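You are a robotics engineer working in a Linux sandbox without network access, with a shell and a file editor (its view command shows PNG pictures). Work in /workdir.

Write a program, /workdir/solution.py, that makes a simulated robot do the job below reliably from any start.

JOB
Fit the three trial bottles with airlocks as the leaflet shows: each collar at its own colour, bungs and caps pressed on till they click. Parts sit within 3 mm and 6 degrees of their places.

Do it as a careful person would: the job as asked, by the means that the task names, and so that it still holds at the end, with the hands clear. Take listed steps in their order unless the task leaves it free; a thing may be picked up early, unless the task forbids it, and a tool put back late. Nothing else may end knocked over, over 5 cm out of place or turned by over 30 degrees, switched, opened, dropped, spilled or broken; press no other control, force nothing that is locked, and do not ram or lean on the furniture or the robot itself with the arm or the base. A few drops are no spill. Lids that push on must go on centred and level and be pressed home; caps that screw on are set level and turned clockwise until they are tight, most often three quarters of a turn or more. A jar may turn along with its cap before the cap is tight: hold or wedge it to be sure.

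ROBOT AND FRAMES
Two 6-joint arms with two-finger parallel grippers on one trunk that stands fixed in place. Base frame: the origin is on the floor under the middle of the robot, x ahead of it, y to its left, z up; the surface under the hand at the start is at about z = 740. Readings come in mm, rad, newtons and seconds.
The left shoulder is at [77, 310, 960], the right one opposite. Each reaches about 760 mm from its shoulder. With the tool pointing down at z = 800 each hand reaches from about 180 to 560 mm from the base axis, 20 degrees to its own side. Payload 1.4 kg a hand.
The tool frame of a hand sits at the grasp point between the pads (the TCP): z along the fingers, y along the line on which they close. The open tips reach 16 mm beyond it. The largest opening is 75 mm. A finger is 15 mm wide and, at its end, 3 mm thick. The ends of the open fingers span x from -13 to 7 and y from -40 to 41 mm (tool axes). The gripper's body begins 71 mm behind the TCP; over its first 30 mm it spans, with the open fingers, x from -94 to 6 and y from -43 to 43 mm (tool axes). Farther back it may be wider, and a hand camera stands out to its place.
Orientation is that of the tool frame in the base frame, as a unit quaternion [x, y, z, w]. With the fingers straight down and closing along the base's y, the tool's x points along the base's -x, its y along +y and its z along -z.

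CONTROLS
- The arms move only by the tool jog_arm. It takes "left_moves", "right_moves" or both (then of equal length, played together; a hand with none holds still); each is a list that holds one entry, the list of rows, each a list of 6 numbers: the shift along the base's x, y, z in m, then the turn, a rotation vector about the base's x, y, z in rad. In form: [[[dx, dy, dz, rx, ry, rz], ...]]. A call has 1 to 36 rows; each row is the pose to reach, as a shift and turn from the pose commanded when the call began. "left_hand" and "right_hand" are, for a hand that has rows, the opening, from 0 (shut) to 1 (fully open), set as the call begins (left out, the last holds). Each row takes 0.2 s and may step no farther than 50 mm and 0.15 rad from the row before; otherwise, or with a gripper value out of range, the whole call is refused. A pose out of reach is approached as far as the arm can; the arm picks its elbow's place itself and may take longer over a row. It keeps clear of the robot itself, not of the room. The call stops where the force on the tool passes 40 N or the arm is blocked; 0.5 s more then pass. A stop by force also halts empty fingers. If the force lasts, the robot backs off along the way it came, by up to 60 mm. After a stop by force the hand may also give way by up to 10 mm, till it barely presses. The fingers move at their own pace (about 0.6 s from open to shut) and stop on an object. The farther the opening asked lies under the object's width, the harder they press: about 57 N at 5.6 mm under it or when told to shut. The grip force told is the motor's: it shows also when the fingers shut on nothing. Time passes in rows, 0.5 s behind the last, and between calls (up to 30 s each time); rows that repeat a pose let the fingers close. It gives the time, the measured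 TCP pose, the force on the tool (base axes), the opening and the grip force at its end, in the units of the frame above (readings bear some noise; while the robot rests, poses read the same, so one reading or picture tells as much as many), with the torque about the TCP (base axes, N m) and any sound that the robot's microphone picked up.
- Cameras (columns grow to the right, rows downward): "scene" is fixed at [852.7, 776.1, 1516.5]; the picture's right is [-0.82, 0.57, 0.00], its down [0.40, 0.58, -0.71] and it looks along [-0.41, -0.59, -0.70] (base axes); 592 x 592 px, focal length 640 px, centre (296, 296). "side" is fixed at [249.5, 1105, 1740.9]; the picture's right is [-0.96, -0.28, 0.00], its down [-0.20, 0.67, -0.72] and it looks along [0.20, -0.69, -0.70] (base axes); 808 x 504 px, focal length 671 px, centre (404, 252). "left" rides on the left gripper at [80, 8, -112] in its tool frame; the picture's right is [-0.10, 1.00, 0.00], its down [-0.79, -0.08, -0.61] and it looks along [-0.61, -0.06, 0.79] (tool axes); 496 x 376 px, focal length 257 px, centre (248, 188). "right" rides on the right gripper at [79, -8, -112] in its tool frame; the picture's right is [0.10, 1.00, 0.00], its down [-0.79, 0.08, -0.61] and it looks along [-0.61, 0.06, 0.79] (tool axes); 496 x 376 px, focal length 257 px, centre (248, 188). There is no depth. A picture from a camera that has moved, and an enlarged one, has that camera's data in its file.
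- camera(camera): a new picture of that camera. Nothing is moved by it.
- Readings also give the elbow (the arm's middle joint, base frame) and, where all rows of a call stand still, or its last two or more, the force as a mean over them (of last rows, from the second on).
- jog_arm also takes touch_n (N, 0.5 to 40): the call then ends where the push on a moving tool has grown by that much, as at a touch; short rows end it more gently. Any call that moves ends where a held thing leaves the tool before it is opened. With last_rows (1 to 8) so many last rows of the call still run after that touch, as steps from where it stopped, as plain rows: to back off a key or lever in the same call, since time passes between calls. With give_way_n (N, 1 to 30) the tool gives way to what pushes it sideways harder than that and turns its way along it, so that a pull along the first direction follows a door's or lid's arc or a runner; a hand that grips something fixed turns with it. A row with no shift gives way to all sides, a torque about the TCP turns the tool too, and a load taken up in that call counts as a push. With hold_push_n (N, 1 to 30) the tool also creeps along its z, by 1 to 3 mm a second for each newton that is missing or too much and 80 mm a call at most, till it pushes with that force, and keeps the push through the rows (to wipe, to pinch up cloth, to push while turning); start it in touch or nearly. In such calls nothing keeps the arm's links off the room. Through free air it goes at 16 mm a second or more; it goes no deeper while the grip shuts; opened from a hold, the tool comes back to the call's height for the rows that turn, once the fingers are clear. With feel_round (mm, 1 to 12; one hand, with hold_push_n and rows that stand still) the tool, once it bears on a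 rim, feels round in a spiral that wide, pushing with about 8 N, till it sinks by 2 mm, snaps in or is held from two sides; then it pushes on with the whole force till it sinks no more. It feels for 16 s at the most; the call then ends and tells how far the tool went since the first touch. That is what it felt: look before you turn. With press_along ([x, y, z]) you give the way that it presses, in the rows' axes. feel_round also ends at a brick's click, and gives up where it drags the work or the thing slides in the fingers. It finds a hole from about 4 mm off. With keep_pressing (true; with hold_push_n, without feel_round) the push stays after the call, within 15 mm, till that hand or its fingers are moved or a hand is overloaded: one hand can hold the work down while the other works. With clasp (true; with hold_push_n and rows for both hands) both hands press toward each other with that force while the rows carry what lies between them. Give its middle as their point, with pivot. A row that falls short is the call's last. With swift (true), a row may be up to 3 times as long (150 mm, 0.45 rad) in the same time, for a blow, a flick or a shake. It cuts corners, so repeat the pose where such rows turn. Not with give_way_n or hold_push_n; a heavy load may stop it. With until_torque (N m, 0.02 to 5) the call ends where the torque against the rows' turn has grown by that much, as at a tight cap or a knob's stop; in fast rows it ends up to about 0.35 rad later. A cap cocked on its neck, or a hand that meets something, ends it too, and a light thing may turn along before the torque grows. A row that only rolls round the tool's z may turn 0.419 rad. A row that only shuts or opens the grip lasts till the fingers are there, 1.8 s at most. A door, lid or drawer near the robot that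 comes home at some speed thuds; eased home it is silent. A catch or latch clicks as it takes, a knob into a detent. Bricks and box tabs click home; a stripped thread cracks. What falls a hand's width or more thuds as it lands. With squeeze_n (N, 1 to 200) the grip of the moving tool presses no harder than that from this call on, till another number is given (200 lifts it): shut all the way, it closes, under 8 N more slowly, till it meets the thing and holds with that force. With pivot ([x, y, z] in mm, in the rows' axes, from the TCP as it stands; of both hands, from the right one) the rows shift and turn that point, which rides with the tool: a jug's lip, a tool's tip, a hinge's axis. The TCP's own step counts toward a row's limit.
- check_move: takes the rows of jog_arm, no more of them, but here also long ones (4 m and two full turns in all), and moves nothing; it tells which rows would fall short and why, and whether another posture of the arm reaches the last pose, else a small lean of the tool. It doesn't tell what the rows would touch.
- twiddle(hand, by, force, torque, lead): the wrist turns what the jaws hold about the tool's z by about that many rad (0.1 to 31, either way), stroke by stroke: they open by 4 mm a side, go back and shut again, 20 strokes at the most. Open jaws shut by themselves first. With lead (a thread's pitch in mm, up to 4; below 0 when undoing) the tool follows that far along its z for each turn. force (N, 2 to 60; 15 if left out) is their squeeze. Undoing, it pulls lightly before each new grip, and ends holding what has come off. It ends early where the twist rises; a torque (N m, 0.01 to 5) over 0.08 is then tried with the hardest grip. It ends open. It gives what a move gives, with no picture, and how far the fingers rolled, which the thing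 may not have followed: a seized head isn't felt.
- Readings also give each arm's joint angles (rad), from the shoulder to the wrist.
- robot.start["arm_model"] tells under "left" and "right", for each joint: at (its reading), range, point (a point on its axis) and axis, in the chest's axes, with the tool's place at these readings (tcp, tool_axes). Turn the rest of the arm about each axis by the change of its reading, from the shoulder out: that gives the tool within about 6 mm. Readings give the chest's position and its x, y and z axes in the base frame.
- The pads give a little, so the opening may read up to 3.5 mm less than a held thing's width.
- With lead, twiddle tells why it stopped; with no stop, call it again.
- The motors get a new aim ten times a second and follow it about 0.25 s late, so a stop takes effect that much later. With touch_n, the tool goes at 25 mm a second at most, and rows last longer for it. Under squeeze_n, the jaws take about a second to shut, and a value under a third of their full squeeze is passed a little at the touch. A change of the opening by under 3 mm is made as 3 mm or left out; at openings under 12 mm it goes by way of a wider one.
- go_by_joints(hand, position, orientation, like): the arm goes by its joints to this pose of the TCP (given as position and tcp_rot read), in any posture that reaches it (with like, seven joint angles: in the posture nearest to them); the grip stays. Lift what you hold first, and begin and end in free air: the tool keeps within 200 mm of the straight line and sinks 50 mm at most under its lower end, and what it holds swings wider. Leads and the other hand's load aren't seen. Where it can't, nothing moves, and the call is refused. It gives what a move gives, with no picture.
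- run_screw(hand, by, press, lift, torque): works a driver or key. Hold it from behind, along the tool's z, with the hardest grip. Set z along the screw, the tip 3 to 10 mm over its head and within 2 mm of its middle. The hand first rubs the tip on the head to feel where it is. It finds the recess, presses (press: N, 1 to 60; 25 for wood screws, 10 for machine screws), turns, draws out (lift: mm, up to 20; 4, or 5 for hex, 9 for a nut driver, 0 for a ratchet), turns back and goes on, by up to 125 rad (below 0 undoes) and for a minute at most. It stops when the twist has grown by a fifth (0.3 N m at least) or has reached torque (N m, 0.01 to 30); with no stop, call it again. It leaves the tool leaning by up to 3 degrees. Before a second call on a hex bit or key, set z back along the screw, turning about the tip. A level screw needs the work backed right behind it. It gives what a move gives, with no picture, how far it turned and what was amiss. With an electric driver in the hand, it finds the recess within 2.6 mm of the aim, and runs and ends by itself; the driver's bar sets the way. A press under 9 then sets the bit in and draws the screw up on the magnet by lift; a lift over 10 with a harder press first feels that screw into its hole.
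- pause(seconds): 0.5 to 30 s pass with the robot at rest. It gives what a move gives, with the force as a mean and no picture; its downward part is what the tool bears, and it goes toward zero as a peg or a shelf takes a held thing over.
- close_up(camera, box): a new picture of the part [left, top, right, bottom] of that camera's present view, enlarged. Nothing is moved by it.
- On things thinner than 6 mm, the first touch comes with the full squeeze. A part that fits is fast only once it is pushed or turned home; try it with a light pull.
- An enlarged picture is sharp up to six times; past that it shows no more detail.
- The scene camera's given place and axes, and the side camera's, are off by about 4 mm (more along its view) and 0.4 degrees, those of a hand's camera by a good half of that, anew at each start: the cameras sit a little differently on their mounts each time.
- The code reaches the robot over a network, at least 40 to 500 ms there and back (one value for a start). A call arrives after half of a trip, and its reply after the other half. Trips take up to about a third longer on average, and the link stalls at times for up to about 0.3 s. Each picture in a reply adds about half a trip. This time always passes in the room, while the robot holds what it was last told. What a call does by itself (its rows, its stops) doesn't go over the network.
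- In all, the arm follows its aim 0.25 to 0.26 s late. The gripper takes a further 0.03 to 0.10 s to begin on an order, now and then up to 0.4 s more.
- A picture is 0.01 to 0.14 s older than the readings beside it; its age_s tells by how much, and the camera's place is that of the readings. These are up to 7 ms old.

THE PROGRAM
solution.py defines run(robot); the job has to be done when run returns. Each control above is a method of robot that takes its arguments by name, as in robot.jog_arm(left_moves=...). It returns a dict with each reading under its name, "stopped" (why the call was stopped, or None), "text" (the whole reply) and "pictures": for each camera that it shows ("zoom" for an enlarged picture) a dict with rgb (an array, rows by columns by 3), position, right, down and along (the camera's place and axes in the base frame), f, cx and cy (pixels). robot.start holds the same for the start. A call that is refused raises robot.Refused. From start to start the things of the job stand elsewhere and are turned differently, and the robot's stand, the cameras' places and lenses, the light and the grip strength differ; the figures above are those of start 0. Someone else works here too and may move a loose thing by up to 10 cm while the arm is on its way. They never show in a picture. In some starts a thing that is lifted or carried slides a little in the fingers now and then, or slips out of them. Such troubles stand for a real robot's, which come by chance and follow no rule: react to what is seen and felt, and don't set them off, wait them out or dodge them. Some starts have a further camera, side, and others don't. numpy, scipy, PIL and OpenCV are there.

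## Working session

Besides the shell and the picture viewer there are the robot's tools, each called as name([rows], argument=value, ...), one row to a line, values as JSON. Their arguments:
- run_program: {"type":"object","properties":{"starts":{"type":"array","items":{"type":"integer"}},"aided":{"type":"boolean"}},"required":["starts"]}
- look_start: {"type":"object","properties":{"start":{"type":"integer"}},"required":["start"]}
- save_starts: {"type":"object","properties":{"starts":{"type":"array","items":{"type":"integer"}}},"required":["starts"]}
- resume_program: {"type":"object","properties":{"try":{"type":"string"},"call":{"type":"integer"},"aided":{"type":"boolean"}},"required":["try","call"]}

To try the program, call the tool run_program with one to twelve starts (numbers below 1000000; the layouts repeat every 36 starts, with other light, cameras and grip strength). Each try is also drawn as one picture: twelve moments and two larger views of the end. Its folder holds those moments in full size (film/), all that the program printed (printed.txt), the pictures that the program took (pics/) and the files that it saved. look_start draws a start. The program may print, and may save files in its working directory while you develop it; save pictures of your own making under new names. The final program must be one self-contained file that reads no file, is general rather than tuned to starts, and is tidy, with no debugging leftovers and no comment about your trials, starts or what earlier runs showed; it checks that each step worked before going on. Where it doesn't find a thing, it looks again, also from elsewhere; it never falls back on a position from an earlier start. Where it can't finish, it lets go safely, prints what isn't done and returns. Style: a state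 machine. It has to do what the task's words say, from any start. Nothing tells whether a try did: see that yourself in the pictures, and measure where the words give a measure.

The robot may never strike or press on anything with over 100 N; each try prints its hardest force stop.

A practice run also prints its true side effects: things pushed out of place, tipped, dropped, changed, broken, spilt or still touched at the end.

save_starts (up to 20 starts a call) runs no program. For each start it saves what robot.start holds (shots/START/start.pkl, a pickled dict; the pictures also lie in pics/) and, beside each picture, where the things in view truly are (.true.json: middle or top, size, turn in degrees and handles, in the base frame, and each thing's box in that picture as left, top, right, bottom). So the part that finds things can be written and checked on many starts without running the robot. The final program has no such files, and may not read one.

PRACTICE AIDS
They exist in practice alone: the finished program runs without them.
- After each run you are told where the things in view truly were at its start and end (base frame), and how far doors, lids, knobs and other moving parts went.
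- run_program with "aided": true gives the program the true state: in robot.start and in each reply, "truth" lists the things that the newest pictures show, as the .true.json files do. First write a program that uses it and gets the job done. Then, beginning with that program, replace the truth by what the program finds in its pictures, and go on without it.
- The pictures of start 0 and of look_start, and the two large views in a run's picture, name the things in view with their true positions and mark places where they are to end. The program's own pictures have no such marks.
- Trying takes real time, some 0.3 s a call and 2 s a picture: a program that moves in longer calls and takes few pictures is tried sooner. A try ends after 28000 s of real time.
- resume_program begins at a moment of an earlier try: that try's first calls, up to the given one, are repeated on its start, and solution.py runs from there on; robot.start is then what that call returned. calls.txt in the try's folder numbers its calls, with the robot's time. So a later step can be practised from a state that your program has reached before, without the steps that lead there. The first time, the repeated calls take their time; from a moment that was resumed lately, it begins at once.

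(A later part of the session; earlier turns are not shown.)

```bash
cd /workdir; cat src/50_finding* src/55_bench* src/60_planning*
```

```text
# ---------------------------------------------------------------------------------------------
# Finding things
# ---------------------------------------------------------------------------------------------

# Each colour's bounds in hue (degrees), saturation and value.
COLOURS = {
    "red label": ((-20, 13), (0.2, 1), (95, 256)), "yellow label": ((42, 65), (0.4, 1), (90, 256)),
    "green label": ((85, 175), (0.16, 1), (70, 256)), "brown": ((0, 34), (0.28, 0.8), (25, 170)),
    "wood": ((26, 50), (0.2, 0.6), (135, 256)), "orange": ((17, 36), (0.62, 1), (150, 256)),
    "red": ((-18, 12), (0.42, 1), (110, 256)), "yellow": ((40, 62), (0.6, 1), (110, 256)),
    "green": ((95, 165), (0.3, 1), (70, 256)), "blue": ((200, 245), (0.25, 1), (70, 256)),
    "amber": ((-25, 22), (0.55, 1), (0, 115))}
PLAN_CELL, PLAN_CORNER, PLAN_SIZE = 3.0, np.array([0.0, -600.0]), (360, 540)
PLAN_CELLS = PLAN_CORNER + PLAN_CELL * np.stack(np.indices(PLAN_SIZE), -1)


def standing_out(view, image, table, steps):
    """By how much an image exceeds both its surroundings and its level on the bare table."""
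    level = np.median(image[table]) if table.any() else np.median(image)
    width = 2 * int(np.clip(42 * view.scale(view.on_level(view.size / 2, TABLE_TOP)), 20, 120)) + 1
    around = cv2.medianBlur(np.clip((image - level) * steps, 0, 255).astype(np.uint8), width)
    return image - level - around / steps


def coloured(view, colour):
    """The mask of the pixels that have a named colour."""
    hue, saturation, value = view.hsv
    if colour in COLOURS:
        hues, saturations, values = COLOURS[colour]
        return (((hue - hues[0]) % 360 < hues[1] - hues[0]) & (saturation >= saturations[0])
                & (saturation <= saturations[1]) & (value >= values[0]) & (value < values[1]))
    red, green, blue = cv2.split(np.log(view.smooth + 4))
    table = (value > 90) & (saturation < 0.17)
    if colour == "white":
        return (standing_out(view, blue, table, 250) > 0.1) & (saturation < 0.22)
    tint = cv2.GaussianBlur(1.5 * green - red - 0.5 * blue, (0, 0), 1.2)
    return (standing_out(view, tint, table, 1000) > 0.03) & (value > 70) & (saturation < 0.45)


def plan_of(views, colour, level):
    """For each cell of a plan at some level, the share of the views that show a colour there."""
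    cells, total = np.dstack([PLAN_CELLS, np.full(PLAN_SIZE, level)]), 0
    for view in views:
        marks = np.dstack([coloured(view, colour), view.hsv[2] > 45]).astype(np.float32)
        total = total + sample(marks, view.project(cells))
    return total[..., 0] / np.maximum(total[..., 1], np.maximum(total[..., 0], 1))


def plan_guess(views, patches, headings, allowed=True):
    """The pose on the table at which patches of (colour, xs, ys, height, weight) match best."""
    half = int(max(np.hypot(np.abs(xs).max(), np.abs(ys).max()) for _, xs, ys, _, _ in patches) / PLAN_CELL) + 1
    patterns = {}
    for colour, xs, ys, height, weight in patches:
        pattern = patterns.setdefault((colour, height), np.zeros((2 * half + 1,) * 2, np.float32))
        patch = pattern[tuple(slice(*np.int32(np.round(np.array(ends) / PLAN_CELL + half + 0.5)))
                              for ends in (xs, ys))]
        patch += weight / patch.size
    plans = {(colour, height): plan_of(views, colour, TABLE_TOP + height) for colour, height in patterns}
    guesses = []
    for heading in headings:
        turning = cv2.getRotationMatrix2D((half, half), heading / DEG, 1)
        scores = allowed * sum(cv2.filter2D(plans[key], -1, cv2.warpAffine(pattern, turning, pattern.shape),
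                                            borderType=cv2.BORDER_CONSTANT) for key, pattern in patterns.items())
        guesses.append((scores.max(), *PLAN_CELLS.reshape(-1, 2)[scores.argmax()], heading))
    _, x, y, heading = max(guesses)
    return leaning([x, y, TABLE_TOP], heading)


def find_stand(view, guess=None, lean=0.0, others=()):
    """The stand as a view shows it whose camera may lean by `lean`; or None."""
    if guess is None:
        patches = [("brown", (-126, 126), (-22, 42), 30, 1)] + [
            (f"{colour} label", (x - 28, x + 28), (y - 8, y + 8), 30, 1) for colour, (x, y, _) in LABELS.items()]
        guess = Thing("stand", STAND, plan_guess([view], patches, np.arange(0, 360, 4) * DEG) @ shift(15 * UP))
    leans = np.linspace(-lean, lean, 1 + 2 * int(np.ceil(lean / (3.5 * DEG))))
    guesses = [guess.at(nudge(guess.pose, np.r_[farther * (guess.place - view.eye), x, y, heading]))
               for farther in (leans if lean else (-0.015, 0, 0.015)) for x in leans for y in leans
               for heading in np.array([-1.7, 0, 1.7]) * DEG]
    seen = best_fit(guesses, [view], 9, leeway(10, 3 * DEG), (3, 2.5, 2, 1.5, 1.5, 1, 1), others)
    return seen if seen.match > 0.5 and seen.seen > 600 else None


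def find_furniture(views, stand):
    """The two boards, the rack, the leaflet and the other kit's things."""
    def settled(kind, shape, pose):
        coarse = [view.around(pose[:3, 3], shape.bound + 20, 0.6) for view in views
                  if view.shows(apply(pose, shape.corners)).any()]
        shifts = np.pad(square(7) * 2.0, ((0, 0), (0, 1)))
        guess = max((best_shift(Thing(kind, shape, pose @ turn(UP, heading)), shifts, coarse)
                     for heading in np.arange(-3, 4, 1.5) * DEG), key=lambda thing: thing.score)
        return fit(guess, leeway((4, 4, 0.5), (1e-4, 1e-4, DEG)), views, (4, 3, 2, 1.5, 1), [stand]).thing

    def near(x, y):
        return norm(PLAN_CELLS - stand.place[:2] - [x, y]) < 190

    headings, found = np.arange(-21, 22, 3) * DEG, []
    for shape, side in ((LEFT_BOARD, 1), (RIGHT_BOARD, -1)):
        x, y, _ = shape.corners.max(0)
        patches = [("wood", (-x, x), (-y, y), 10, 2), ("wood", (-x - 24, x + 24), (-y - 24, y + 24), 10, -1.3)]
        found.append(settled("board", shape, plan_guess(views, patches, headings, near(0, 280 * side)) @ shift(5 * UP)))
    found.append(Thing("rack", RACK, found[1].pose @ RACK_ON_BOARD))
    patches = []
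    for colour, up, ys in (("brown", 46, (-199, -75)), ("brown", 36, (-35, 35)), ("brown", 220, (90, 180)),
                           ("blue", 48, (-106, -88)), ("blue", 48, (-146, -128)), ("blue", 48, (-186, -168))):
        x, _, z = apply(LEAFLET_FACE, up * EX)
        patches.append((colour, (x - 6, x + 6), ys, z, 1))
    found.append(settled("leaflet", LEAFLET, plan_guess(views, patches, headings, near(230, 20))))
    patches = [("orange", (-27, 27), (-27, 27), 12, 2), ("red", (255, 295), (-20, 20), 6, 1),
               ("green label", (-110, 270), (50, 110), 0, 1)]
    ring = settled("kit", OTHER_KIT[1][0], plan_guess(views, patches, [0], near(-40, 500)) @ shift(7 * UP))
    return found + [Thing("kit", shape, shift(ring.place * [1, 1, 0] + TABLE_TOP * UP + place))
                    for shape, place in OTHER_KIT]


def resting(kind, place, heading, tilt):
    """A part with its lowest point on the level of a place."""
    thing = Thing(kind, PARTS[kind].shape, leaning(place, heading, tilt))
    radius, height = thing.shape.start.T
    return thing.at(shift(max(radius * np.sin(tilt) - height * np.cos(tilt)) * UP) @ thing.pose)


def flipped(thing):
    return thing.at(thing.pose @ turn(EX, np.pi))


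def close_views(views, thing, radius, scale, count=5):
    """The sharpest views that show a thing, cut down to its surroundings."""
    showing = [view for view in views if view.shows(apply(thing.pose, thing.shape.fill[::5])).mean() > 0.4]
    showing.sort(key=lambda view: -view.scale(thing.place))
    return [view.around(thing.place, thing.shape.bound + radius, scale) for view in showing[:count]]


def recognise(kind, view, marks, pixel, views, others):
    """The part of this kind that best fits the marked blob round a pixel of one view."""
    part, guesses = PARTS[kind], []
    bound, middle = part.shape.bound, view.on_level(pixel, TABLE_TOP + 5 + part.shape.height / 2)
    scale = 24 / bound
    coarse = view.around(middle, 1.8 * bound, scale, marks)
    for tilt in np.array(part.tilts) * DEG:
        for heading in np.linspace(0, 2 * np.pi, int(20 * np.sin(tilt) + 1.5), endpoint=False):
            guess = resting(kind, (TABLE_TOP + 5) * UP, heading, tilt)
            guess.pose[:3, 3] = view.on_level(pixel, guess.place[2])
            guesses.append(coarse.slide(guess, 0.55 * bound + 3, others))
    guesses.sort(key=lambda guess: -guess.score)
    guesses = guesses[:7] + [guess for guess in guesses[7:] if guess.axis[2] > 0.999]
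    coarse = close_views(views, guesses[0], 45, scale)
    towards = (view.eye - middle) / (view.eye - middle)[2]
    guesses = sorted((best_shift(guess, np.arange(-12, 36, 1.2 / scale)[:, None] * towards, coarse, others)
                      for guess in guesses), key=lambda guess: -guess.score)
    seen = refine(guesses[:3], views, others)
    if seen.seen:
        near = close_views(views, seen.thing, 25, 70 / bound)
        seen = fit(grounded(seen.thing, others), leeway((6, 6, 0.3), 2 * DEG), near, (2, 1.5, 1), others)
    seen.thing.score = merit(seen) - 0.01 * min(abs(hovering(seen.thing, others)), 12)
    return seen.thing


def refine(guesses, views, others):
    """The best Fit of a part from these guesses, also trying it the other way up."""
    bound, prior = guesses[0].shape.bound, leeway(5, 12 * DEG)
    near = close_views(views, guesses[0], 25, 70 / bound)
    if not near:
        return Fit(guesses[0], 0, 0, None)
    reaches = np.array([3, 2.2, 1.6, 1.2, 0.8]) * max(bound / 30, 0.8)
    best = max((fit(guess, prior, near, reaches, others) for guess in guesses), key=merit)
    if best.thing.axis[2] < 0.8 and guesses[0].shape is not COLLAR:
        best = max(best, fit(flipped(best.thing), prior, near, reaches, others), key=merit)
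    return best


def look_closely(thing, views, others):
    """The Fit of a part that lies about where it is thought to, from a near first view."""
    bound, towards = thing.shape.bound, unit(views[0].eye - thing.place)
    coarse = views[0].around(thing.place, bound + 20, 30 / bound)
    poses = [nudge(thing.pose, np.r_[nearer * towards, turns * 9 * DEG]) for nearer in (-7, 0, 7)
             for turns in np.vstack([np.zeros(3), np.eye(3), -np.eye(3)])]
    guesses = sorted((coarse.slide(thing.at(pose), 13, others) for pose in poses), key=lambda guess: -guess.score)
    seen = refine(guesses[:2], views, others)
    return fit(seen.thing, leeway(3, 5 * DEG), views, (1, 0.7, 0.5), others)


def grounded(thing, others):
    """A part stood straight if it nearly is, and let down on what lies just beneath it."""
    if thing.axis[2] > np.cos(3 * DEG):
        thing = thing.at(shift(thing.place))
    gap = hovering(thing, others)
    return thing.at(shift(-gap * UP) @ thing.pose) if abs(gap) < 15 else thing


def hovering(thing, others):
    """How far a part would have to sink to rest on the table, a board or the rack."""
    points, gaps = apply(thing.pose, thing.shape.surface(5)), []
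    for border in (-7, -2, 4):
        levels = np.full(len(points), TABLE_TOP)
        for support in (other for other in others if other.kind in ("board", "rack")):
            local, top = apply(inverse(support.pose), points), support.corners[:, 2].max()
            above = (abs(local[:, :2]) < support.shape.corners.max(0)[:2] + border).all(1)
            levels = np.where(above & (thing.place[2] > top - 5), np.maximum(levels, top), levels)
        gaps.append((points[:, 2] - levels).min())
    return min(gaps, key=abs)


def merit(seen):
    """A fit's match, less where few edges were in sight."""
    return seen.match * seen.seen / (seen.seen + seen.thing.shape.bound)


def erase(marks, view, thing, border=4):
    """Unmark the pixels that a thing covers."""
    if ((thing.corners - view.eye) @ view.pose[:3, 2]).min() > 20:
        hull = cv2.convexHull(np.int32(view.project(thing.corners)))
        cv2.fillConvexPoly(marks, hull, 0)
        cv2.polylines(marks, [hull], True, 0, int(2 * border * view.scale(thing.place)) + 1)


def likeliest_blob(views, marks, part, bounds):
    """The marked blob that is most like a whole part: its view's number, middle and pixels."""
    best, likeness = None, 0.1
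    for k, view in enumerate(views):
        _, labels, stats, middles = cv2.connectedComponentsWithStats(marks[k])
        for i in np.flatnonzero(stats[1:, 4] > 25) + 1:
            place, (left, top, width, height, area) = view.on_level(middles[i], TABLE_TOP + 20), stats[i]
            share = area / view.scale(place) ** 2 / part.area
            whole = min(left, top, *(view.size - [left + width, top + height])) > 0
            rank = min(share, 1, 9 / share ** 2) * min(view.scale(place), 1.5) * (1 if whole else 0.5)
            if rank > likeness and (place[:2] > bounds[0]).all() and (place[:2] < bounds[1]).all():
                best, likeness = (k, middles[i], labels == i), rank
    return best


def find_parts(wanted, views, known, bounds):
    """Parts of the wanted kinds (a list, with repeats) that the known things don't account for."""
    found = []
    for colour in dict.fromkeys(part.colour for kind, part in PARTS.items() if kind in wanted):
        kinds = [kind for kind in wanted if PARTS[kind].colour == colour]
        marks = [cv2.morphologyEx(coloured(view, colour).astype(np.uint8), cv2.MORPH_OPEN, np.ones((2, 2)))
                 for view in views]
        for (view, mask), thing in itertools.product(zip(views, marks), known + found):
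            if thing.kind not in ("board", "rack") and (colour != "amber" or thing.kind in ("stand", "bottle")):
                erase(mask, view, thing)
        doubtful = []
        for _ in range(4 * len(kinds) + 3):
            blob = likeliest_blob(views, marks, PARTS[kinds[0]], bounds) if kinds else None
            if blob is None:
                break
            k, pixel, pixels = blob
            others = [thing for thing in known + found if thing.kind != "kit"]
            thing = max((recognise(kind, views[k], marks[k], pixel, views, others)
                         for kind in dict.fromkeys(kinds)), key=lambda thing: thing.score)
            if thing.score > PARTS[thing.kind].sure:
                found.append(thing)
                kinds.remove(thing.kind)
                for view, mask in zip(views, marks):
                    erase(mask, view, thing)
            else:
                doubtful.append(thing)
            if thing not in found or marks[k][pixels].mean() > 0.7:
                marks[k][pixels] = 0
        for thing in sorted(doubtful, key=lambda thing: -thing.score):
            if thing.kind in kinds and all(other.distance(thing.place) > 8 for other in found):
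                found.append(thing)
                kinds.remove(thing.kind)
    return found
class Bench:
    """What is known of the things on the table."""

    def __init__(self):
        self.trunk, self.furniture, self.stand = TRUNK, UNSURVEYED, None
        self.loose, self.fitted = [], {}

    def things(self):
        if self.furniture is UNSURVEYED:
            return UNSURVEYED
        return self.furniture + [self.stand] + list(self.fitted.values()) + self.loose

    def obstacles(self):
        return self.trunk + [TABLE] + self.things()

    def seat(self, kind, colour):
        """The pose in which a part belongs on the bottle of this colour."""
        if kind == "stand":
            return self.stand.pose @ shift(WELLS[colour])
        return self.seat(PARTS[kind].base, colour) @ shift(PARTS[kind].rise * UP)

    def base(self, kind, colour):
        return self.stand if kind == "bottle" else self.fitted[PARTS[kind].base, colour]

    def seat_on(self, base, job):
        """The seat for a job on its base, given where that base is seen to be."""
        return base.pose @ inverse(self.base(*job).pose) @ self.seat(*job)

    def mark_fitted(self, kind, colour):
        self.fitted[kind, colour] = Thing(kind, PARTS[kind].shape, self.seat(kind, colour))

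    def unfitted(self):
        return [job for step in LEAFLET_STEPS for job in step if job not in self.fitted]

    def due(self):
        """What is left of the first leaflet step that isn't finished."""
        step = next((step for step in LEAFLET_STEPS if not set(step) <= set(self.fitted)), [])
        return [job for job in step if job not in self.fitted]

    def bounds(self):
        """The corners of the area where parts may lie."""
        front = self.furniture[5].place - [170, 0, 0]
        return np.array([front[0], front[1] - 1000]), np.array([front[0] + 560, front[1] + 90])

    def free_spots(self, without, count=9):
        """Level places with room round them, spread over the boards and the table between."""
        boards = self.furniture[:2]
        corners = np.vstack([board.corners for board in boards])
        outline = cv2.convexHull(np.float32(corners[:, :2]))
        spots = grid(*(np.arange(corners[:, k].min(), corners[:, k].max(), 15) for k in (0, 1)), [TABLE_TOP])
        spots = spots[[cv2.pointPolygonTest(outline, tuple(spot[:2]), True) > 25 for spot in spots]]
        inside = np.max([(board.shape.corners.max(0) - abs(apply(inverse(board.pose), spots)))[:, :2].min(1)
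                         for board in boards], axis=0)
        spots[:, 2] += 10 * (inside > 0)
        others = [thing for thing in self.things() if thing.kind != "board" and thing is not without]
        room = np.minimum(abs(inside) + 8, clearance((spots + 10 * UP)[:, None], 0, others, 70.0))
        chosen = []
        while len(chosen) < count and room.max() > without.shape.radius + 12:
            chosen.append(spots[room.argmax()])
            room[norm(spots - chosen[-1]) < 65] = 0
        return chosen
# ---------------------------------------------------------------------------------------------
# Planning: viewpoints, paths, grasps and routes
# ---------------------------------------------------------------------------------------------

JOINT_LEVERS = np.array([450, 420, 330, 230, 170, 110])
SIGHT = turn(EY, -14 * DEG)
RANDOM = np.random.default_rng(0)


def travel(start, end):
    """A measure in mm of how far the arm moves between two sets of joint angles."""
    return norm((end - start) * JOINT_LEVERS)


class Space:
    """The free space of an arm among obstacles, with its fingers as they are and what it holds."""

    def __init__(self, arm, obstacles):
        self.arm, self.obstacles, held = arm, obstacles, arm.held
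        self.load = np.zeros((0, 3)) if held is None else apply(held.pose, held.shape.surface(9))

    def gaps(self, joints, enough=30.0):
        centres, radii = self.arm.balls(joints, self.arm.width)
        moving, hand = len(radii) - len(UPPER_ARM_BALLS), slice(2 * len(FINGER_BALLS) - 4, -13)
        own = norm(centres[:, hand, None] - centres[:, None, moving:]) - radii[hand, None] - radii[moving:]
        centres = np.concatenate([centres[:, :moving], apply(self.arm.pose(joints), self.load)], -2)
        radii = np.r_[radii[:moving], np.ones(len(self.load))]
        return np.minimum(clearance(centres, radii, self.obstacles, enough), own.min((1, 2)) + 5)

    def free(self, start, end, margin):
        """Whether the straight way keeps the margin, or near a tighter end about as much as it."""
        length = travel(start, end)
        far = np.linspace(0, length, int(length / 14) + 3)
        gaps = self.gaps(start + far[:, None] / max(length, 1e-6) * (end - start))
        needed = np.minimum(gaps[0] + 0.15 * far, gaps[-1] + 0.15 * (length - far)) - 1
        return (gaps >= np.minimum(needed, margin)).all()

    def detours(self, ends, count):
        """Clear waypoints: above and behind the ends, and at random round about them."""
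        poses = self.arm.pose(ends)
        raised = [shift(up * UP) @ poses @ shift(-back * UP)
                  for up, back in ((50, 0), (110, 0), (180, 0), (0, 60), (60, 60), (130, 80))]
        joints, room = self.arm.solve(np.concatenate(raised))
        mixed = ends[0] + RANDOM.uniform(-0.1, 1.1, (count, 6)) * (ends[1] - ends[0])
        mixed += RANDOM.normal([0, -0.35, 0, 0.2, 0, 0], [0.25, 0.25, 0.35, 0.35, 0.25, 0.3], (count, 6))
        joints = np.vstack([joints[room > 0], mixed[self.arm.solve(self.arm.pose(mixed))[1] > 0.03]])
        return joints[self.gaps(joints) > 22]

    def path(self, start, end, margin):
        """The corners of a short free way, or None."""
        if self.free(start, end, margin):
            return [end]
        for count in (30, 120):
            nodes = np.vstack([start, end, self.detours(np.array([start, end]), count)])
            lengths, checked = travel(nodes[:, None], nodes) + 60, set()
            for _ in range(150):
                total, before = dijkstra(lengths, indices=1, return_predecessors=True)
                if not np.isfinite(total[0]):
                    break
                way = [0]
                while way[-1] != 1:
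                    way.append(before[way[-1]])
                for a, b in zip(way, way[1:]):
                    if (a, b) not in checked and not self.free(nodes[a], nodes[b], margin):
                        lengths[a, b] = lengths[b, a] = np.inf
                        break
                    checked.add((a, b))
                else:
                    return list(nodes[way[1:]])
        return None

    def viewpoints(self, points, distances, slants):
        """Clear postures that have these points before the camera: joints, share shown, slant."""
        headings, rolls = np.arange(16) * np.pi / 8, np.arange(12) * np.pi / 6
        distance, slant, heading, roll = np.reshape(np.meshgrid(distances, slants, headings, rolls), (4, -1))
        sights = (leaning(points.mean(0), heading, np.pi - slant) @ turn(UP, roll)
                  @ shift(-distance[:, None] * UP))
        joints, room = self.arm.solve(sights @ inverse(shift(self.arm.mount[:3, 3]) @ SIGHT))
        usable = np.flatnonzero(room > 0.05)
        usable = usable[self.gaps(joints[usable]) > 22]
        cameras = self.arm.pose(joints[usable]) @ self.arm.mount
        local = apply(inverse(cameras), points)
        across, down = np.moveaxis(local[..., :2] / local[..., 2:], -1, 0)
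        shown = (abs(across) < 0.93) & (abs(down) < 0.7) & (local[..., 2] > 0)
        shown &= (down < -0.15) | (abs(across) > 0.5 + 0.6 * down)
        rays = points + np.linspace(0.03, 0.7, 16)[:, None, None, None] * (cameras[:, None, :3, 3] - points)
        solid = [thing for thing in self.obstacles if thing.kind not in ("unknown", "table")]
        shown &= (clearance(rays[..., None, :], 0, solid, 1.0) > 0).all(0)
        return joints[usable], shown.mean(1), slant[usable]
```

```bash
cd /workdir; cat src/65_grasping* src/70_rig*
```

```text
SPINS = turn(UP, np.arange(24) * np.pi / 12)
GRIP_SLANTS = np.array([0, 12, 24, 36, 45, 54, 65, 78, 90, 105, 118, 130, 140, 148]) * DEG
FINGER_ROOM, RELEASE_ROOM, LIFT, HOVER, REGRIP_COST = 5.5, 4.0, 45.0, 16.0, 9.0
PRESS_OPENING = 18.0
SUPPORTS = ("table", "board")


@dataclass
class Grips:
    """Ways to hold a part: the tool's poses in its frame, the widths gripped, how far the tool
    has to back off to be well clear of it, and a cost for holding it poorly."""
    tools: np.ndarray
    widths: np.ndarray
    backs: np.ndarray
    costs: np.ndarray

    def __getitem__(self, index):
        return Grips(self.tools[index], self.widths[index], self.backs[index], self.costs[index])


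def backing(shape, tool):
    return 50 - apply(inverse(tool), shape.corners)[:, 2].min()


@cache
def grips_for(kind):
    """Pinches across a part's axis at all slants to it, and for short parts from end to end."""
    part, found = PARTS[kind], []
    slants, middle = np.r_[GRIP_SLANTS, -GRIP_SLANTS[1:]], part.shape.height / 2
    for radius, low, high, heights, depths in part.bands:
        axis = (np.arange(low, high, 0.5)[:, None] - middle) * UP
        fingers = FINGER_BALLS + [0, radius, 0, 0]
        balls = np.vstack([fingers, HAND_BALLS + [0, 0, 0, 8], CAMERA_BALL + [0, 0, 0, 8]])
        for slant, height, depth in itertools.product(slants, heights, depths):
            tool = shift((height - middle) * UP) @ turn(EY, np.pi + slant) @ shift(-depth * UP)
            x, _, z = apply(inverse(tool), axis).T
            contact = 0.5 * ((z < 15.7) & (z > -12) & (x < 5) & (x > 0.83 * z - 19)).sum()
            if contact >= 3.5 and (part.shape.distance(apply(tool, balls[:, :3])) - balls[:, 3]).min() > -0.6:
                cost = 7 * max(1 - contact / 10, 0) + 0.1 * max(depth - 9, 0) + abs(height - middle) / 30
                found.append((tool, 2 * radius, backing(part.shape, tool), cost))
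    if 20 < part.shape.height < 66:
        for roll, depth in itertools.product((-0.5, 0.5), (6, 12)):
            tool = turn(EY, np.pi / 2) @ turn(UP, roll * np.pi) @ shift(-depth * UP)
            found.append((tool, part.shape.height, backing(part.shape, tool), 6))
    return Grips(*map(np.array, zip(*found)))


def held_grip(arm):
    """The one grip that an arm has on its part."""
    tool = inverse(arm.held.pose)
    width = max(arm.held_width + 1, arm.width)
    return Grips(tool[None], np.array([width]), np.array([backing(arm.held.shape, tool)]), np.zeros(1))


def fingertip(tool):
    """The point between the finger tips that is lowest in a pose of the tool."""
    return np.array([np.clip(-60 * tool[2, 0], -7, 6.5), 0, 16])


def presses_for(shape):
    """Ways to set the finger tips on the middle of a part's top."""
    slants = np.arange(-54, 55, 6) * DEG
    tools = np.array([shift(shape.height / 2 * UP) @ tool @ shift(-fingertip(tool))
                      for tool in turn(EY, np.pi + slants)])
    wrist_levers = apply(tools, -TOOL - WRIST * UP)[:, 0]
    return Grips(tools, np.full(len(tools), PRESS_OPENING), np.full(len(tools), 40.0), abs(wrist_levers) / 15)


@dataclass
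class Reach:
    """For each grip, the cost of the best tool pose at some site, and that pose."""
    costs: np.ndarray
    tools: np.ndarray


def reach(arm, site, grips, obstacles, room, lift, bases=(), near=None):
    """How well an arm can hold a part at a site, back off from it, and lift it from there.

    The fingers stand `room` off the part. They may come close to the supports and the bases.
    `near` is a posture to keep to.
    """
    tools = site @ SPINS @ grips.tools[:, None]
    tilts = np.arccos(np.clip(-tools[..., 2, 2], -1, 1))
    costs = np.full(tilts.shape, np.inf)
    rows, columns = np.nonzero(tilts < 100 * DEG)
    rows, columns = (index[arm.solve(tools[rows, columns])[1] > 0.02] for index in (rows, columns))
    poses, backs = tools[rows, columns], grips.backs[rows, None] * UP
    joints, limits = arm.solve(np.array([poses, poses @ shift(-0.3 * backs), poses @ shift(-backs),
                                         shift(lift * UP) @ poses]))
    limits = limits.min(0)
    rows, columns, joints, limits = rows[limits > 0.02], columns[limits > 0.02], joints[:, limits > 0.02], limits[limits > 0.02]
    if len(rows):
        centres, radii = arm.balls(joints, grips.widths[rows] + 2 * room)
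        centres, radii = centres[:, :, :-len(UPPER_ARM_BALLS)], radii[:-len(UPPER_ARM_BALLS)]
        radii = radii + np.clip(0.35 * (radii - 2), 0, 7)
        close = [thing for thing in obstacles if thing.kind in SUPPORTS or thing in bases]
        loose = [thing for thing in obstacles if thing.kind in PARTS and thing not in close]
        fixed = [thing for thing in obstacles if thing not in close + loose]
        ground = clearance(centres[0], radii, close, 3.0)
        loose, fixed = (clearance(centres, radii, things, 9.0).min(0) for things in (loose, fixed))
        cost = (2 * (tilts[rows, columns] / (45 * DEG)) ** 2 + 4 * np.maximum(1 - limits / 0.2, 0) ** 2
                + 0.5 * (3 - ground) + 10 * (1 - loose / 9) ** 2 + 12 * (1 - fixed / 9) ** 2
                + abs(joints[0, :, 5]) * 0.3 + (0 if near is None else travel(near, joints[2]) / 60))
        costs[rows, columns] = np.where((ground > 0.7) & (fixed > 0.5) & (loose > -8), cost, np.inf)
    best = np.arange(len(costs)), costs.argmin(1)
    return Reach(costs[best], tools[best])


def reach_seat(arm, bench, job, grips):
    """How well an arm can fit a part with each grip, and watch it go in."""
    part, base = PARTS[job[0]], bench.base(*job)
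    site = bench.seat(*job) @ shift(part.drop * UP)
    beneath = [thing for (_, colour), thing in bench.fitted.items() if colour == job[1]]
    obstacles = [thing for thing in bench.obstacles() if not (part.drop and thing is base)]
    found = reach(arm, site, grips, obstacles, RELEASE_ROOM, part.depth - part.drop + HOVER + 15, beneath + [base])
    slants = np.arccos(np.clip(-grips.tools[:, 2, 2], -1, 1))
    hidden = unit(apply(grips.tools, arm.mount[:3, 3]))[:, 2] > np.cos(21 * DEG)
    found.costs += 4 * hidden + 0.7 * (slants / (45 * DEG)) ** 2
    found.costs[abs(grips.tools[:, 2, 1]) > 0.5] = np.inf
    if job[0] in ("body", "bell"):
        tips = apply(grips.tools, [(-7, 0, 16), (6.5, 0, 16), (-22, 0, -2), (6.5, 0, -12)])[..., 2].min(1)
        found.costs[tips + part.shape.height / 2 < part.depth - part.drop + 1] = np.inf
    return found


def rest_sites(bench, thing, tilts):
    """Poses in which a part could be put down to be gripped anew, with a cost for each."""
    others = [other for other in bench.things() if other is not thing and other.kind != "board"]
    for spot, tilt in itertools.product(bench.free_spots(thing), tilts):
        for heading in np.arange(8 if tilt % 180 else 1) * np.pi / 4:
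            there = resting(thing.kind, spot, heading, tilt * DEG)
            gap = clearance(there.corners, 0, others, 20.0)
            if gap > 9:
                yield there.pose, (20 - gap) / 4 + 3 * (tilt > 0) + 10 * (tilt > 0 and thing.kind == "cap")


@dataclass
class Route:
    """The first leg of a part's way: who takes it how, and to which seat or else which rest."""
    cost: float
    thing: Thing
    arm: Arm
    width: float
    back: float
    tool: np.ndarray
    job: tuple = None
    rest: np.ndarray = None


class Router:
    """Finds the cheapest way to a seat for parts of one kind, by way of rests if that pays."""

    def __init__(self, arms, bench, kind):
        self.arms, self.bench, self.grips = arms, bench, grips_for(kind)
        self.jobs = [job for job in bench.due() if job[0] == kind]
        self.seats = np.array([[reach_seat(arm, bench, job, self.grips).costs for arm in arms]
                               for job in self.jobs])
        self.rests = None

    def survey_rests(self, thing):
        """The rests, and the cost of going on by each of them for each arm and grip."""
        obstacles = [other for other in self.bench.obstacles() if other is not thing]
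        sites = list(rest_sites(self.bench, thing, PARTS[thing.kind].rests))
        there = np.array([[reach(arm, site, self.grips, obstacles, FINGER_ROOM, LIFT).costs for arm in self.arms]
                          for site, _ in sites]).reshape(-1, *self.seats.shape[1:])
        onward, extras = self.seats.min(0), REGRIP_COST + np.array([cost for _, cost in sites])
        for _ in range(2):
            remaining = (there + self.grips.costs + onward).min((1, 2), initial=np.inf)
            by_rest = 0.5 * there + (extras + remaining)[:, None, None]
            onward = np.minimum(onward, by_rest.min(0, initial=np.inf))
        self.rests = [site for site, _ in sites], by_rest

    def route(self, thing, keep=None):
        """The cheapest Route for a loose part; `keep` is an arm that already looks at it."""
        obstacles = [other for other in self.bench.obstacles() if other is not thing]
        tilt = angle_between(thing.axis, UP)
        site = leaning(thing.place, np.arctan2(thing.axis[1], thing.axis[0]), tilt)
        if tilt < 4 * DEG:
            site = site @ turn(UP, -np.arctan2(thing.axis[1], thing.axis[0]))
        picks = [reach(arm, site, self.grips, obstacles, FINGER_ROOM, LIFT, near=arm.joints if arm is keep else None)
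                 for arm in self.arms]
        costs = np.array([pick.costs + 5 * (keep not in (None, arm)) for pick, arm in zip(picks, self.arms)])
        costs = costs + self.grips.costs
        totals = costs + self.seats
        if totals.min() > costs.min() + REGRIP_COST + self.seats.min() + 4:
            if self.rests is None:
                self.survey_rests(thing)
            totals = np.concatenate([totals, costs + self.rests[1]])
        goal, hand, grip = np.unravel_index(totals.argmin(), totals.shape)
        raised = apply(shift(14 * UP) @ thing.pose, thing.shape.surface(8))
        covered = clearance(raised, 0, [other for other in self.bench.loose if other is not thing]) < -3
        route = Route(totals.min() + 30 * covered, thing, self.arms[hand], self.grips.widths[grip],
                      self.grips.backs[grip], picks[hand].tools[grip])
        if goal < len(self.jobs):
            route.job = self.jobs[goal]
        else:
            route.rest = self.rests[0][goal - len(self.jobs)]
        return route
# ---------------------------------------------------------------------------------------------
# The two arms and the scene camera, working together
# ---------------------------------------------------------------------------------------------

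class Rig:
    """Moves the arms about among the things on the bench, and takes pictures of them."""

    def __init__(self, robot, bench):
        self.bench = bench
        self.arms = [Arm(robot, "left"), Arm(robot, "right")]
        self.scene, self.watcher = Camera(robot, "scene"), None

    def other(self, arm):
        return self.arms[arm is self.arms[0]]

    def space(self, arm):
        return Space(arm, self.bench.obstacles() + [self.other(arm).bulk()])

    def move(self, arm, joints):
        """Take an arm to these joint angles by a free way."""
        for _ in range(2):
            space = self.space(arm)
            way = space.path(arm.joints, joints, 20) or space.path(arm.joints, joints, 9)
            if way is None:
                raise Hitch(f"the {arm.name} arm has no free way")
            if arm.go(way):
                return
        raise Hitch(f"the {arm.name} arm was stopped on its way")

    def bring(self, arm, pose):
        """Take an arm's tool to a pose by a free way, with the other arm parked."""
        self.park(self.other(arm))
        self.move(arm, arm.solve(pose)[0])

    def withdraw(self, arm):
        """Draw a hand away from whatever it is near, by the straight way that gains most room."""
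        space, pose = self.space(arm), arm.pose()
        if space.gaps(arm.joints[None])[0] < 15 or arm.adrift:
            back = -pose[:3, 2]
            ways = np.array([shift(np.outer((10, 25, 40), way)) @ pose for way in (back, UP, unit(back + UP))])
            joints, room = arm.solve(ways)
            merits = [space.gaps(way).sum() for way in joints] - 1000 * (room.min(1) < 0)
            arm.glide(ways[merits.argmax(), -1], 8)

    def park(self, arm):
        home = np.array([arm.side * 1.0, -0.2, 1.75, 1.2, 0, 0])
        self.watcher = None
        if travel(arm.joints, home) > 30:
            self.move(arm, home)

    def shoot(self, camera, points=None, border=0.0):
        """A view of these points (or the whole picture); None if they are out of its sight."""
        window = None if points is None else camera.window(points, border)
        if window is None and points is not None:
            return None
        view = camera.take(window)
        view.doubt = 4.0 if camera is self.scene else 4.5
        view.screens = self.bench.trunk + [arm.bulk() for arm in self.arms if arm is not camera]
        view.screens += [finger for arm in self.arms for finger in arm.fingers()]
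        return view

    def views(self, arm, points, border):
        """A hand's view of these points, which sets the frame, and those of the other cameras."""
        own = self.shoot(arm, points, border)
        if own is None:
            raise Hitch(f"the work is out of the {arm.name} hand's sight")
        own.doubt = 0.05
        others = [self.shoot(camera, points, border + 6) for camera in (self.watcher, self.scene)
                  if camera not in (None, arm)]
        return [own] + [view for view in others if view is not None]

    def watch(self, arm, points):
        """Bring the other hand to where it sees these points across this hand's line of sight."""
        watcher, sight = self.other(arm), unit(points.mean(0) - arm.present().eye)
        backed = arm.bulk(arm.solve(arm.pose() @ shift(-50 * UP))[0])
        space = Space(watcher, self.bench.obstacles() + [arm.bulk(), backed])
        joints, shown, _ = space.viewpoints(points, (190, 240, 300, 380), np.array([35, 50, 62, 74, 84]) * DEG)
        rays = points.mean(0) - (watcher.pose(joints) @ watcher.mount)[:, :3, 3]
        lever = np.cross(unit(rays), sight)[:, 2] if abs(sight[2]) < 0.8 else norm(np.cross(unit(rays), sight))
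        merits = 2 * shown + abs(lever) - norm(rays) / 600 - travel(watcher.joints, joints) / 4000
        merits += space.gaps(joints, 45.0) / 60
        for best in np.argsort(-merits)[:3]:
            way = self.space(watcher).path(watcher.joints, joints[best], 25)
            if shown[best] > 0.5 and way is not None and watcher.go(way):
                self.watcher = watcher
                return

    def sight_stand(self, camera, lean):
        """Fit the stand in a new picture, sought afresh if the camera may lean; or (None, None)."""
        stand = self.bench.stand
        view = self.shoot(camera, stand.corners, 15 + 450 * lean)
        if view is None:
            return None, None
        view.doubt = 0.01
        return view, find_stand(view, None if lean else stand, lean)

    def pin_stand(self):
        """Find the stand, in the scene picture or else from a hand, and pin the world to it."""
        tries = [(self.scene, None)] + [(arm, x) for x in (380, 520) for arm in self.arms]
        for camera, x in tries:
            if x is not None:
                self.face(camera, grid((x - 100, x + 100), (50, 300), [TABLE_TOP]))
            view = self.shoot(camera)
            seen = find_stand(view, None, 0 if x is None else 6 * DEG)
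            if seen is not None:
                top = view.on_level(view.project(apply(seen.thing.pose, 15 * UP)), TABLE_TOP + 30)
                heading = np.arctan2(seen.thing.pose[1, 0], seen.thing.pose[0, 0])
                self.bench.stand = seen.thing.at(leaning(top - 15 * UP, heading))
                return
            if x is not None:
                self.park(camera)
        raise Hitch("the stand was not found")

    def calibrate_scene(self):
        view, seen = self.sight_stand(self.scene, 0.0)
        if seen is not None:
            self.scene.learn(view, seen, self.bench.stand)

    def calibrate(self, arm):
        """Learn an arm's errors by looking at the stand from postures far apart."""
        joints, shown, _ = self.space(arm).viewpoints(
            self.bench.stand.corners * [1, 1, 0] + (TABLE_TOP + 32) * UP,
            (250, 330, 410, 500), np.array([10, 25, 40, 52, 62]) * DEG)
        usable, merit = shown >= min(0.5, shown.max()), 8 * shown - travel(arm.joints, joints) / 300
        nearest = np.full(len(joints), np.inf)
        for _ in range(11):
            chosen = joints[merit.argmax()]
            nearest = np.minimum(nearest, norm((joints - chosen) * [1, 1, 1, 1, 1.3, 0.6]))
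            merit = nearest * (usable + 0.01)
            try:
                self.move(arm, chosen)
            except Hitch:
                continue
            if arm.mount is arm.told_mount and not arm.check_mount():
                continue
            known = len(arm.sightings)
            view, seen = self.sight_stand(arm, (6 if known == 0 else 3 if known < 3 else 0) * DEG)
            if seen is not None:
                arm.learn(view, seen, self.bench.stand)
            if len(arm.sightings) >= 7:
                break
        if len(arm.sightings) < 3:
            raise Hitch(f"the {arm.name} hand could not see the stand")

    def face(self, arm, points, distances=(340, 400, 460, 540), slants=(5, 15, 25, 35, 45)):
        """Bring a hand's camera to where it shows these points best, from above if it can."""
        joints, shown, slant = self.space(arm).viewpoints(points, distances, np.array(slants) * DEG)
        if not len(joints):
            raise Hitch(f"the {arm.name} hand has no place to look from")
        self.move(arm, joints[np.argmax(shown - 0.35 * slant - travel(arm.joints, joints) / 8000)])

    def sweep(self, arm):
        """Pictures of an arm's side of the table, strip by strip."""
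        middle, views = 470 if arm.side > 0 else -110, []
        for x in (290, 470, 650):
            tiles = [grid((x - 90, x + 90), (y - 95, y + 95), [TABLE_TOP + 45])
                     for y in middle + np.array([-190, 0, 190])]
            try:
                self.face(arm, np.vstack(tiles))
            except Hitch:
                continue
            views += [self.shoot(arm, tile, 20) for tile in tiles] + [self.shoot(arm)]
        self.park(arm)
        return [view for view in views if view is not None]

    def overview(self):
        """Pictures of the table from the scene camera."""
        views = [self.shoot(self.scene, grid((x - 140, x + 140), (y - 180, y + 180), [TABLE_TOP + 20]))
                 for x in (330, 600) for y in (-160, 190, 540)] + [self.shoot(self.scene)]
        return [view for view in views if view is not None]
```

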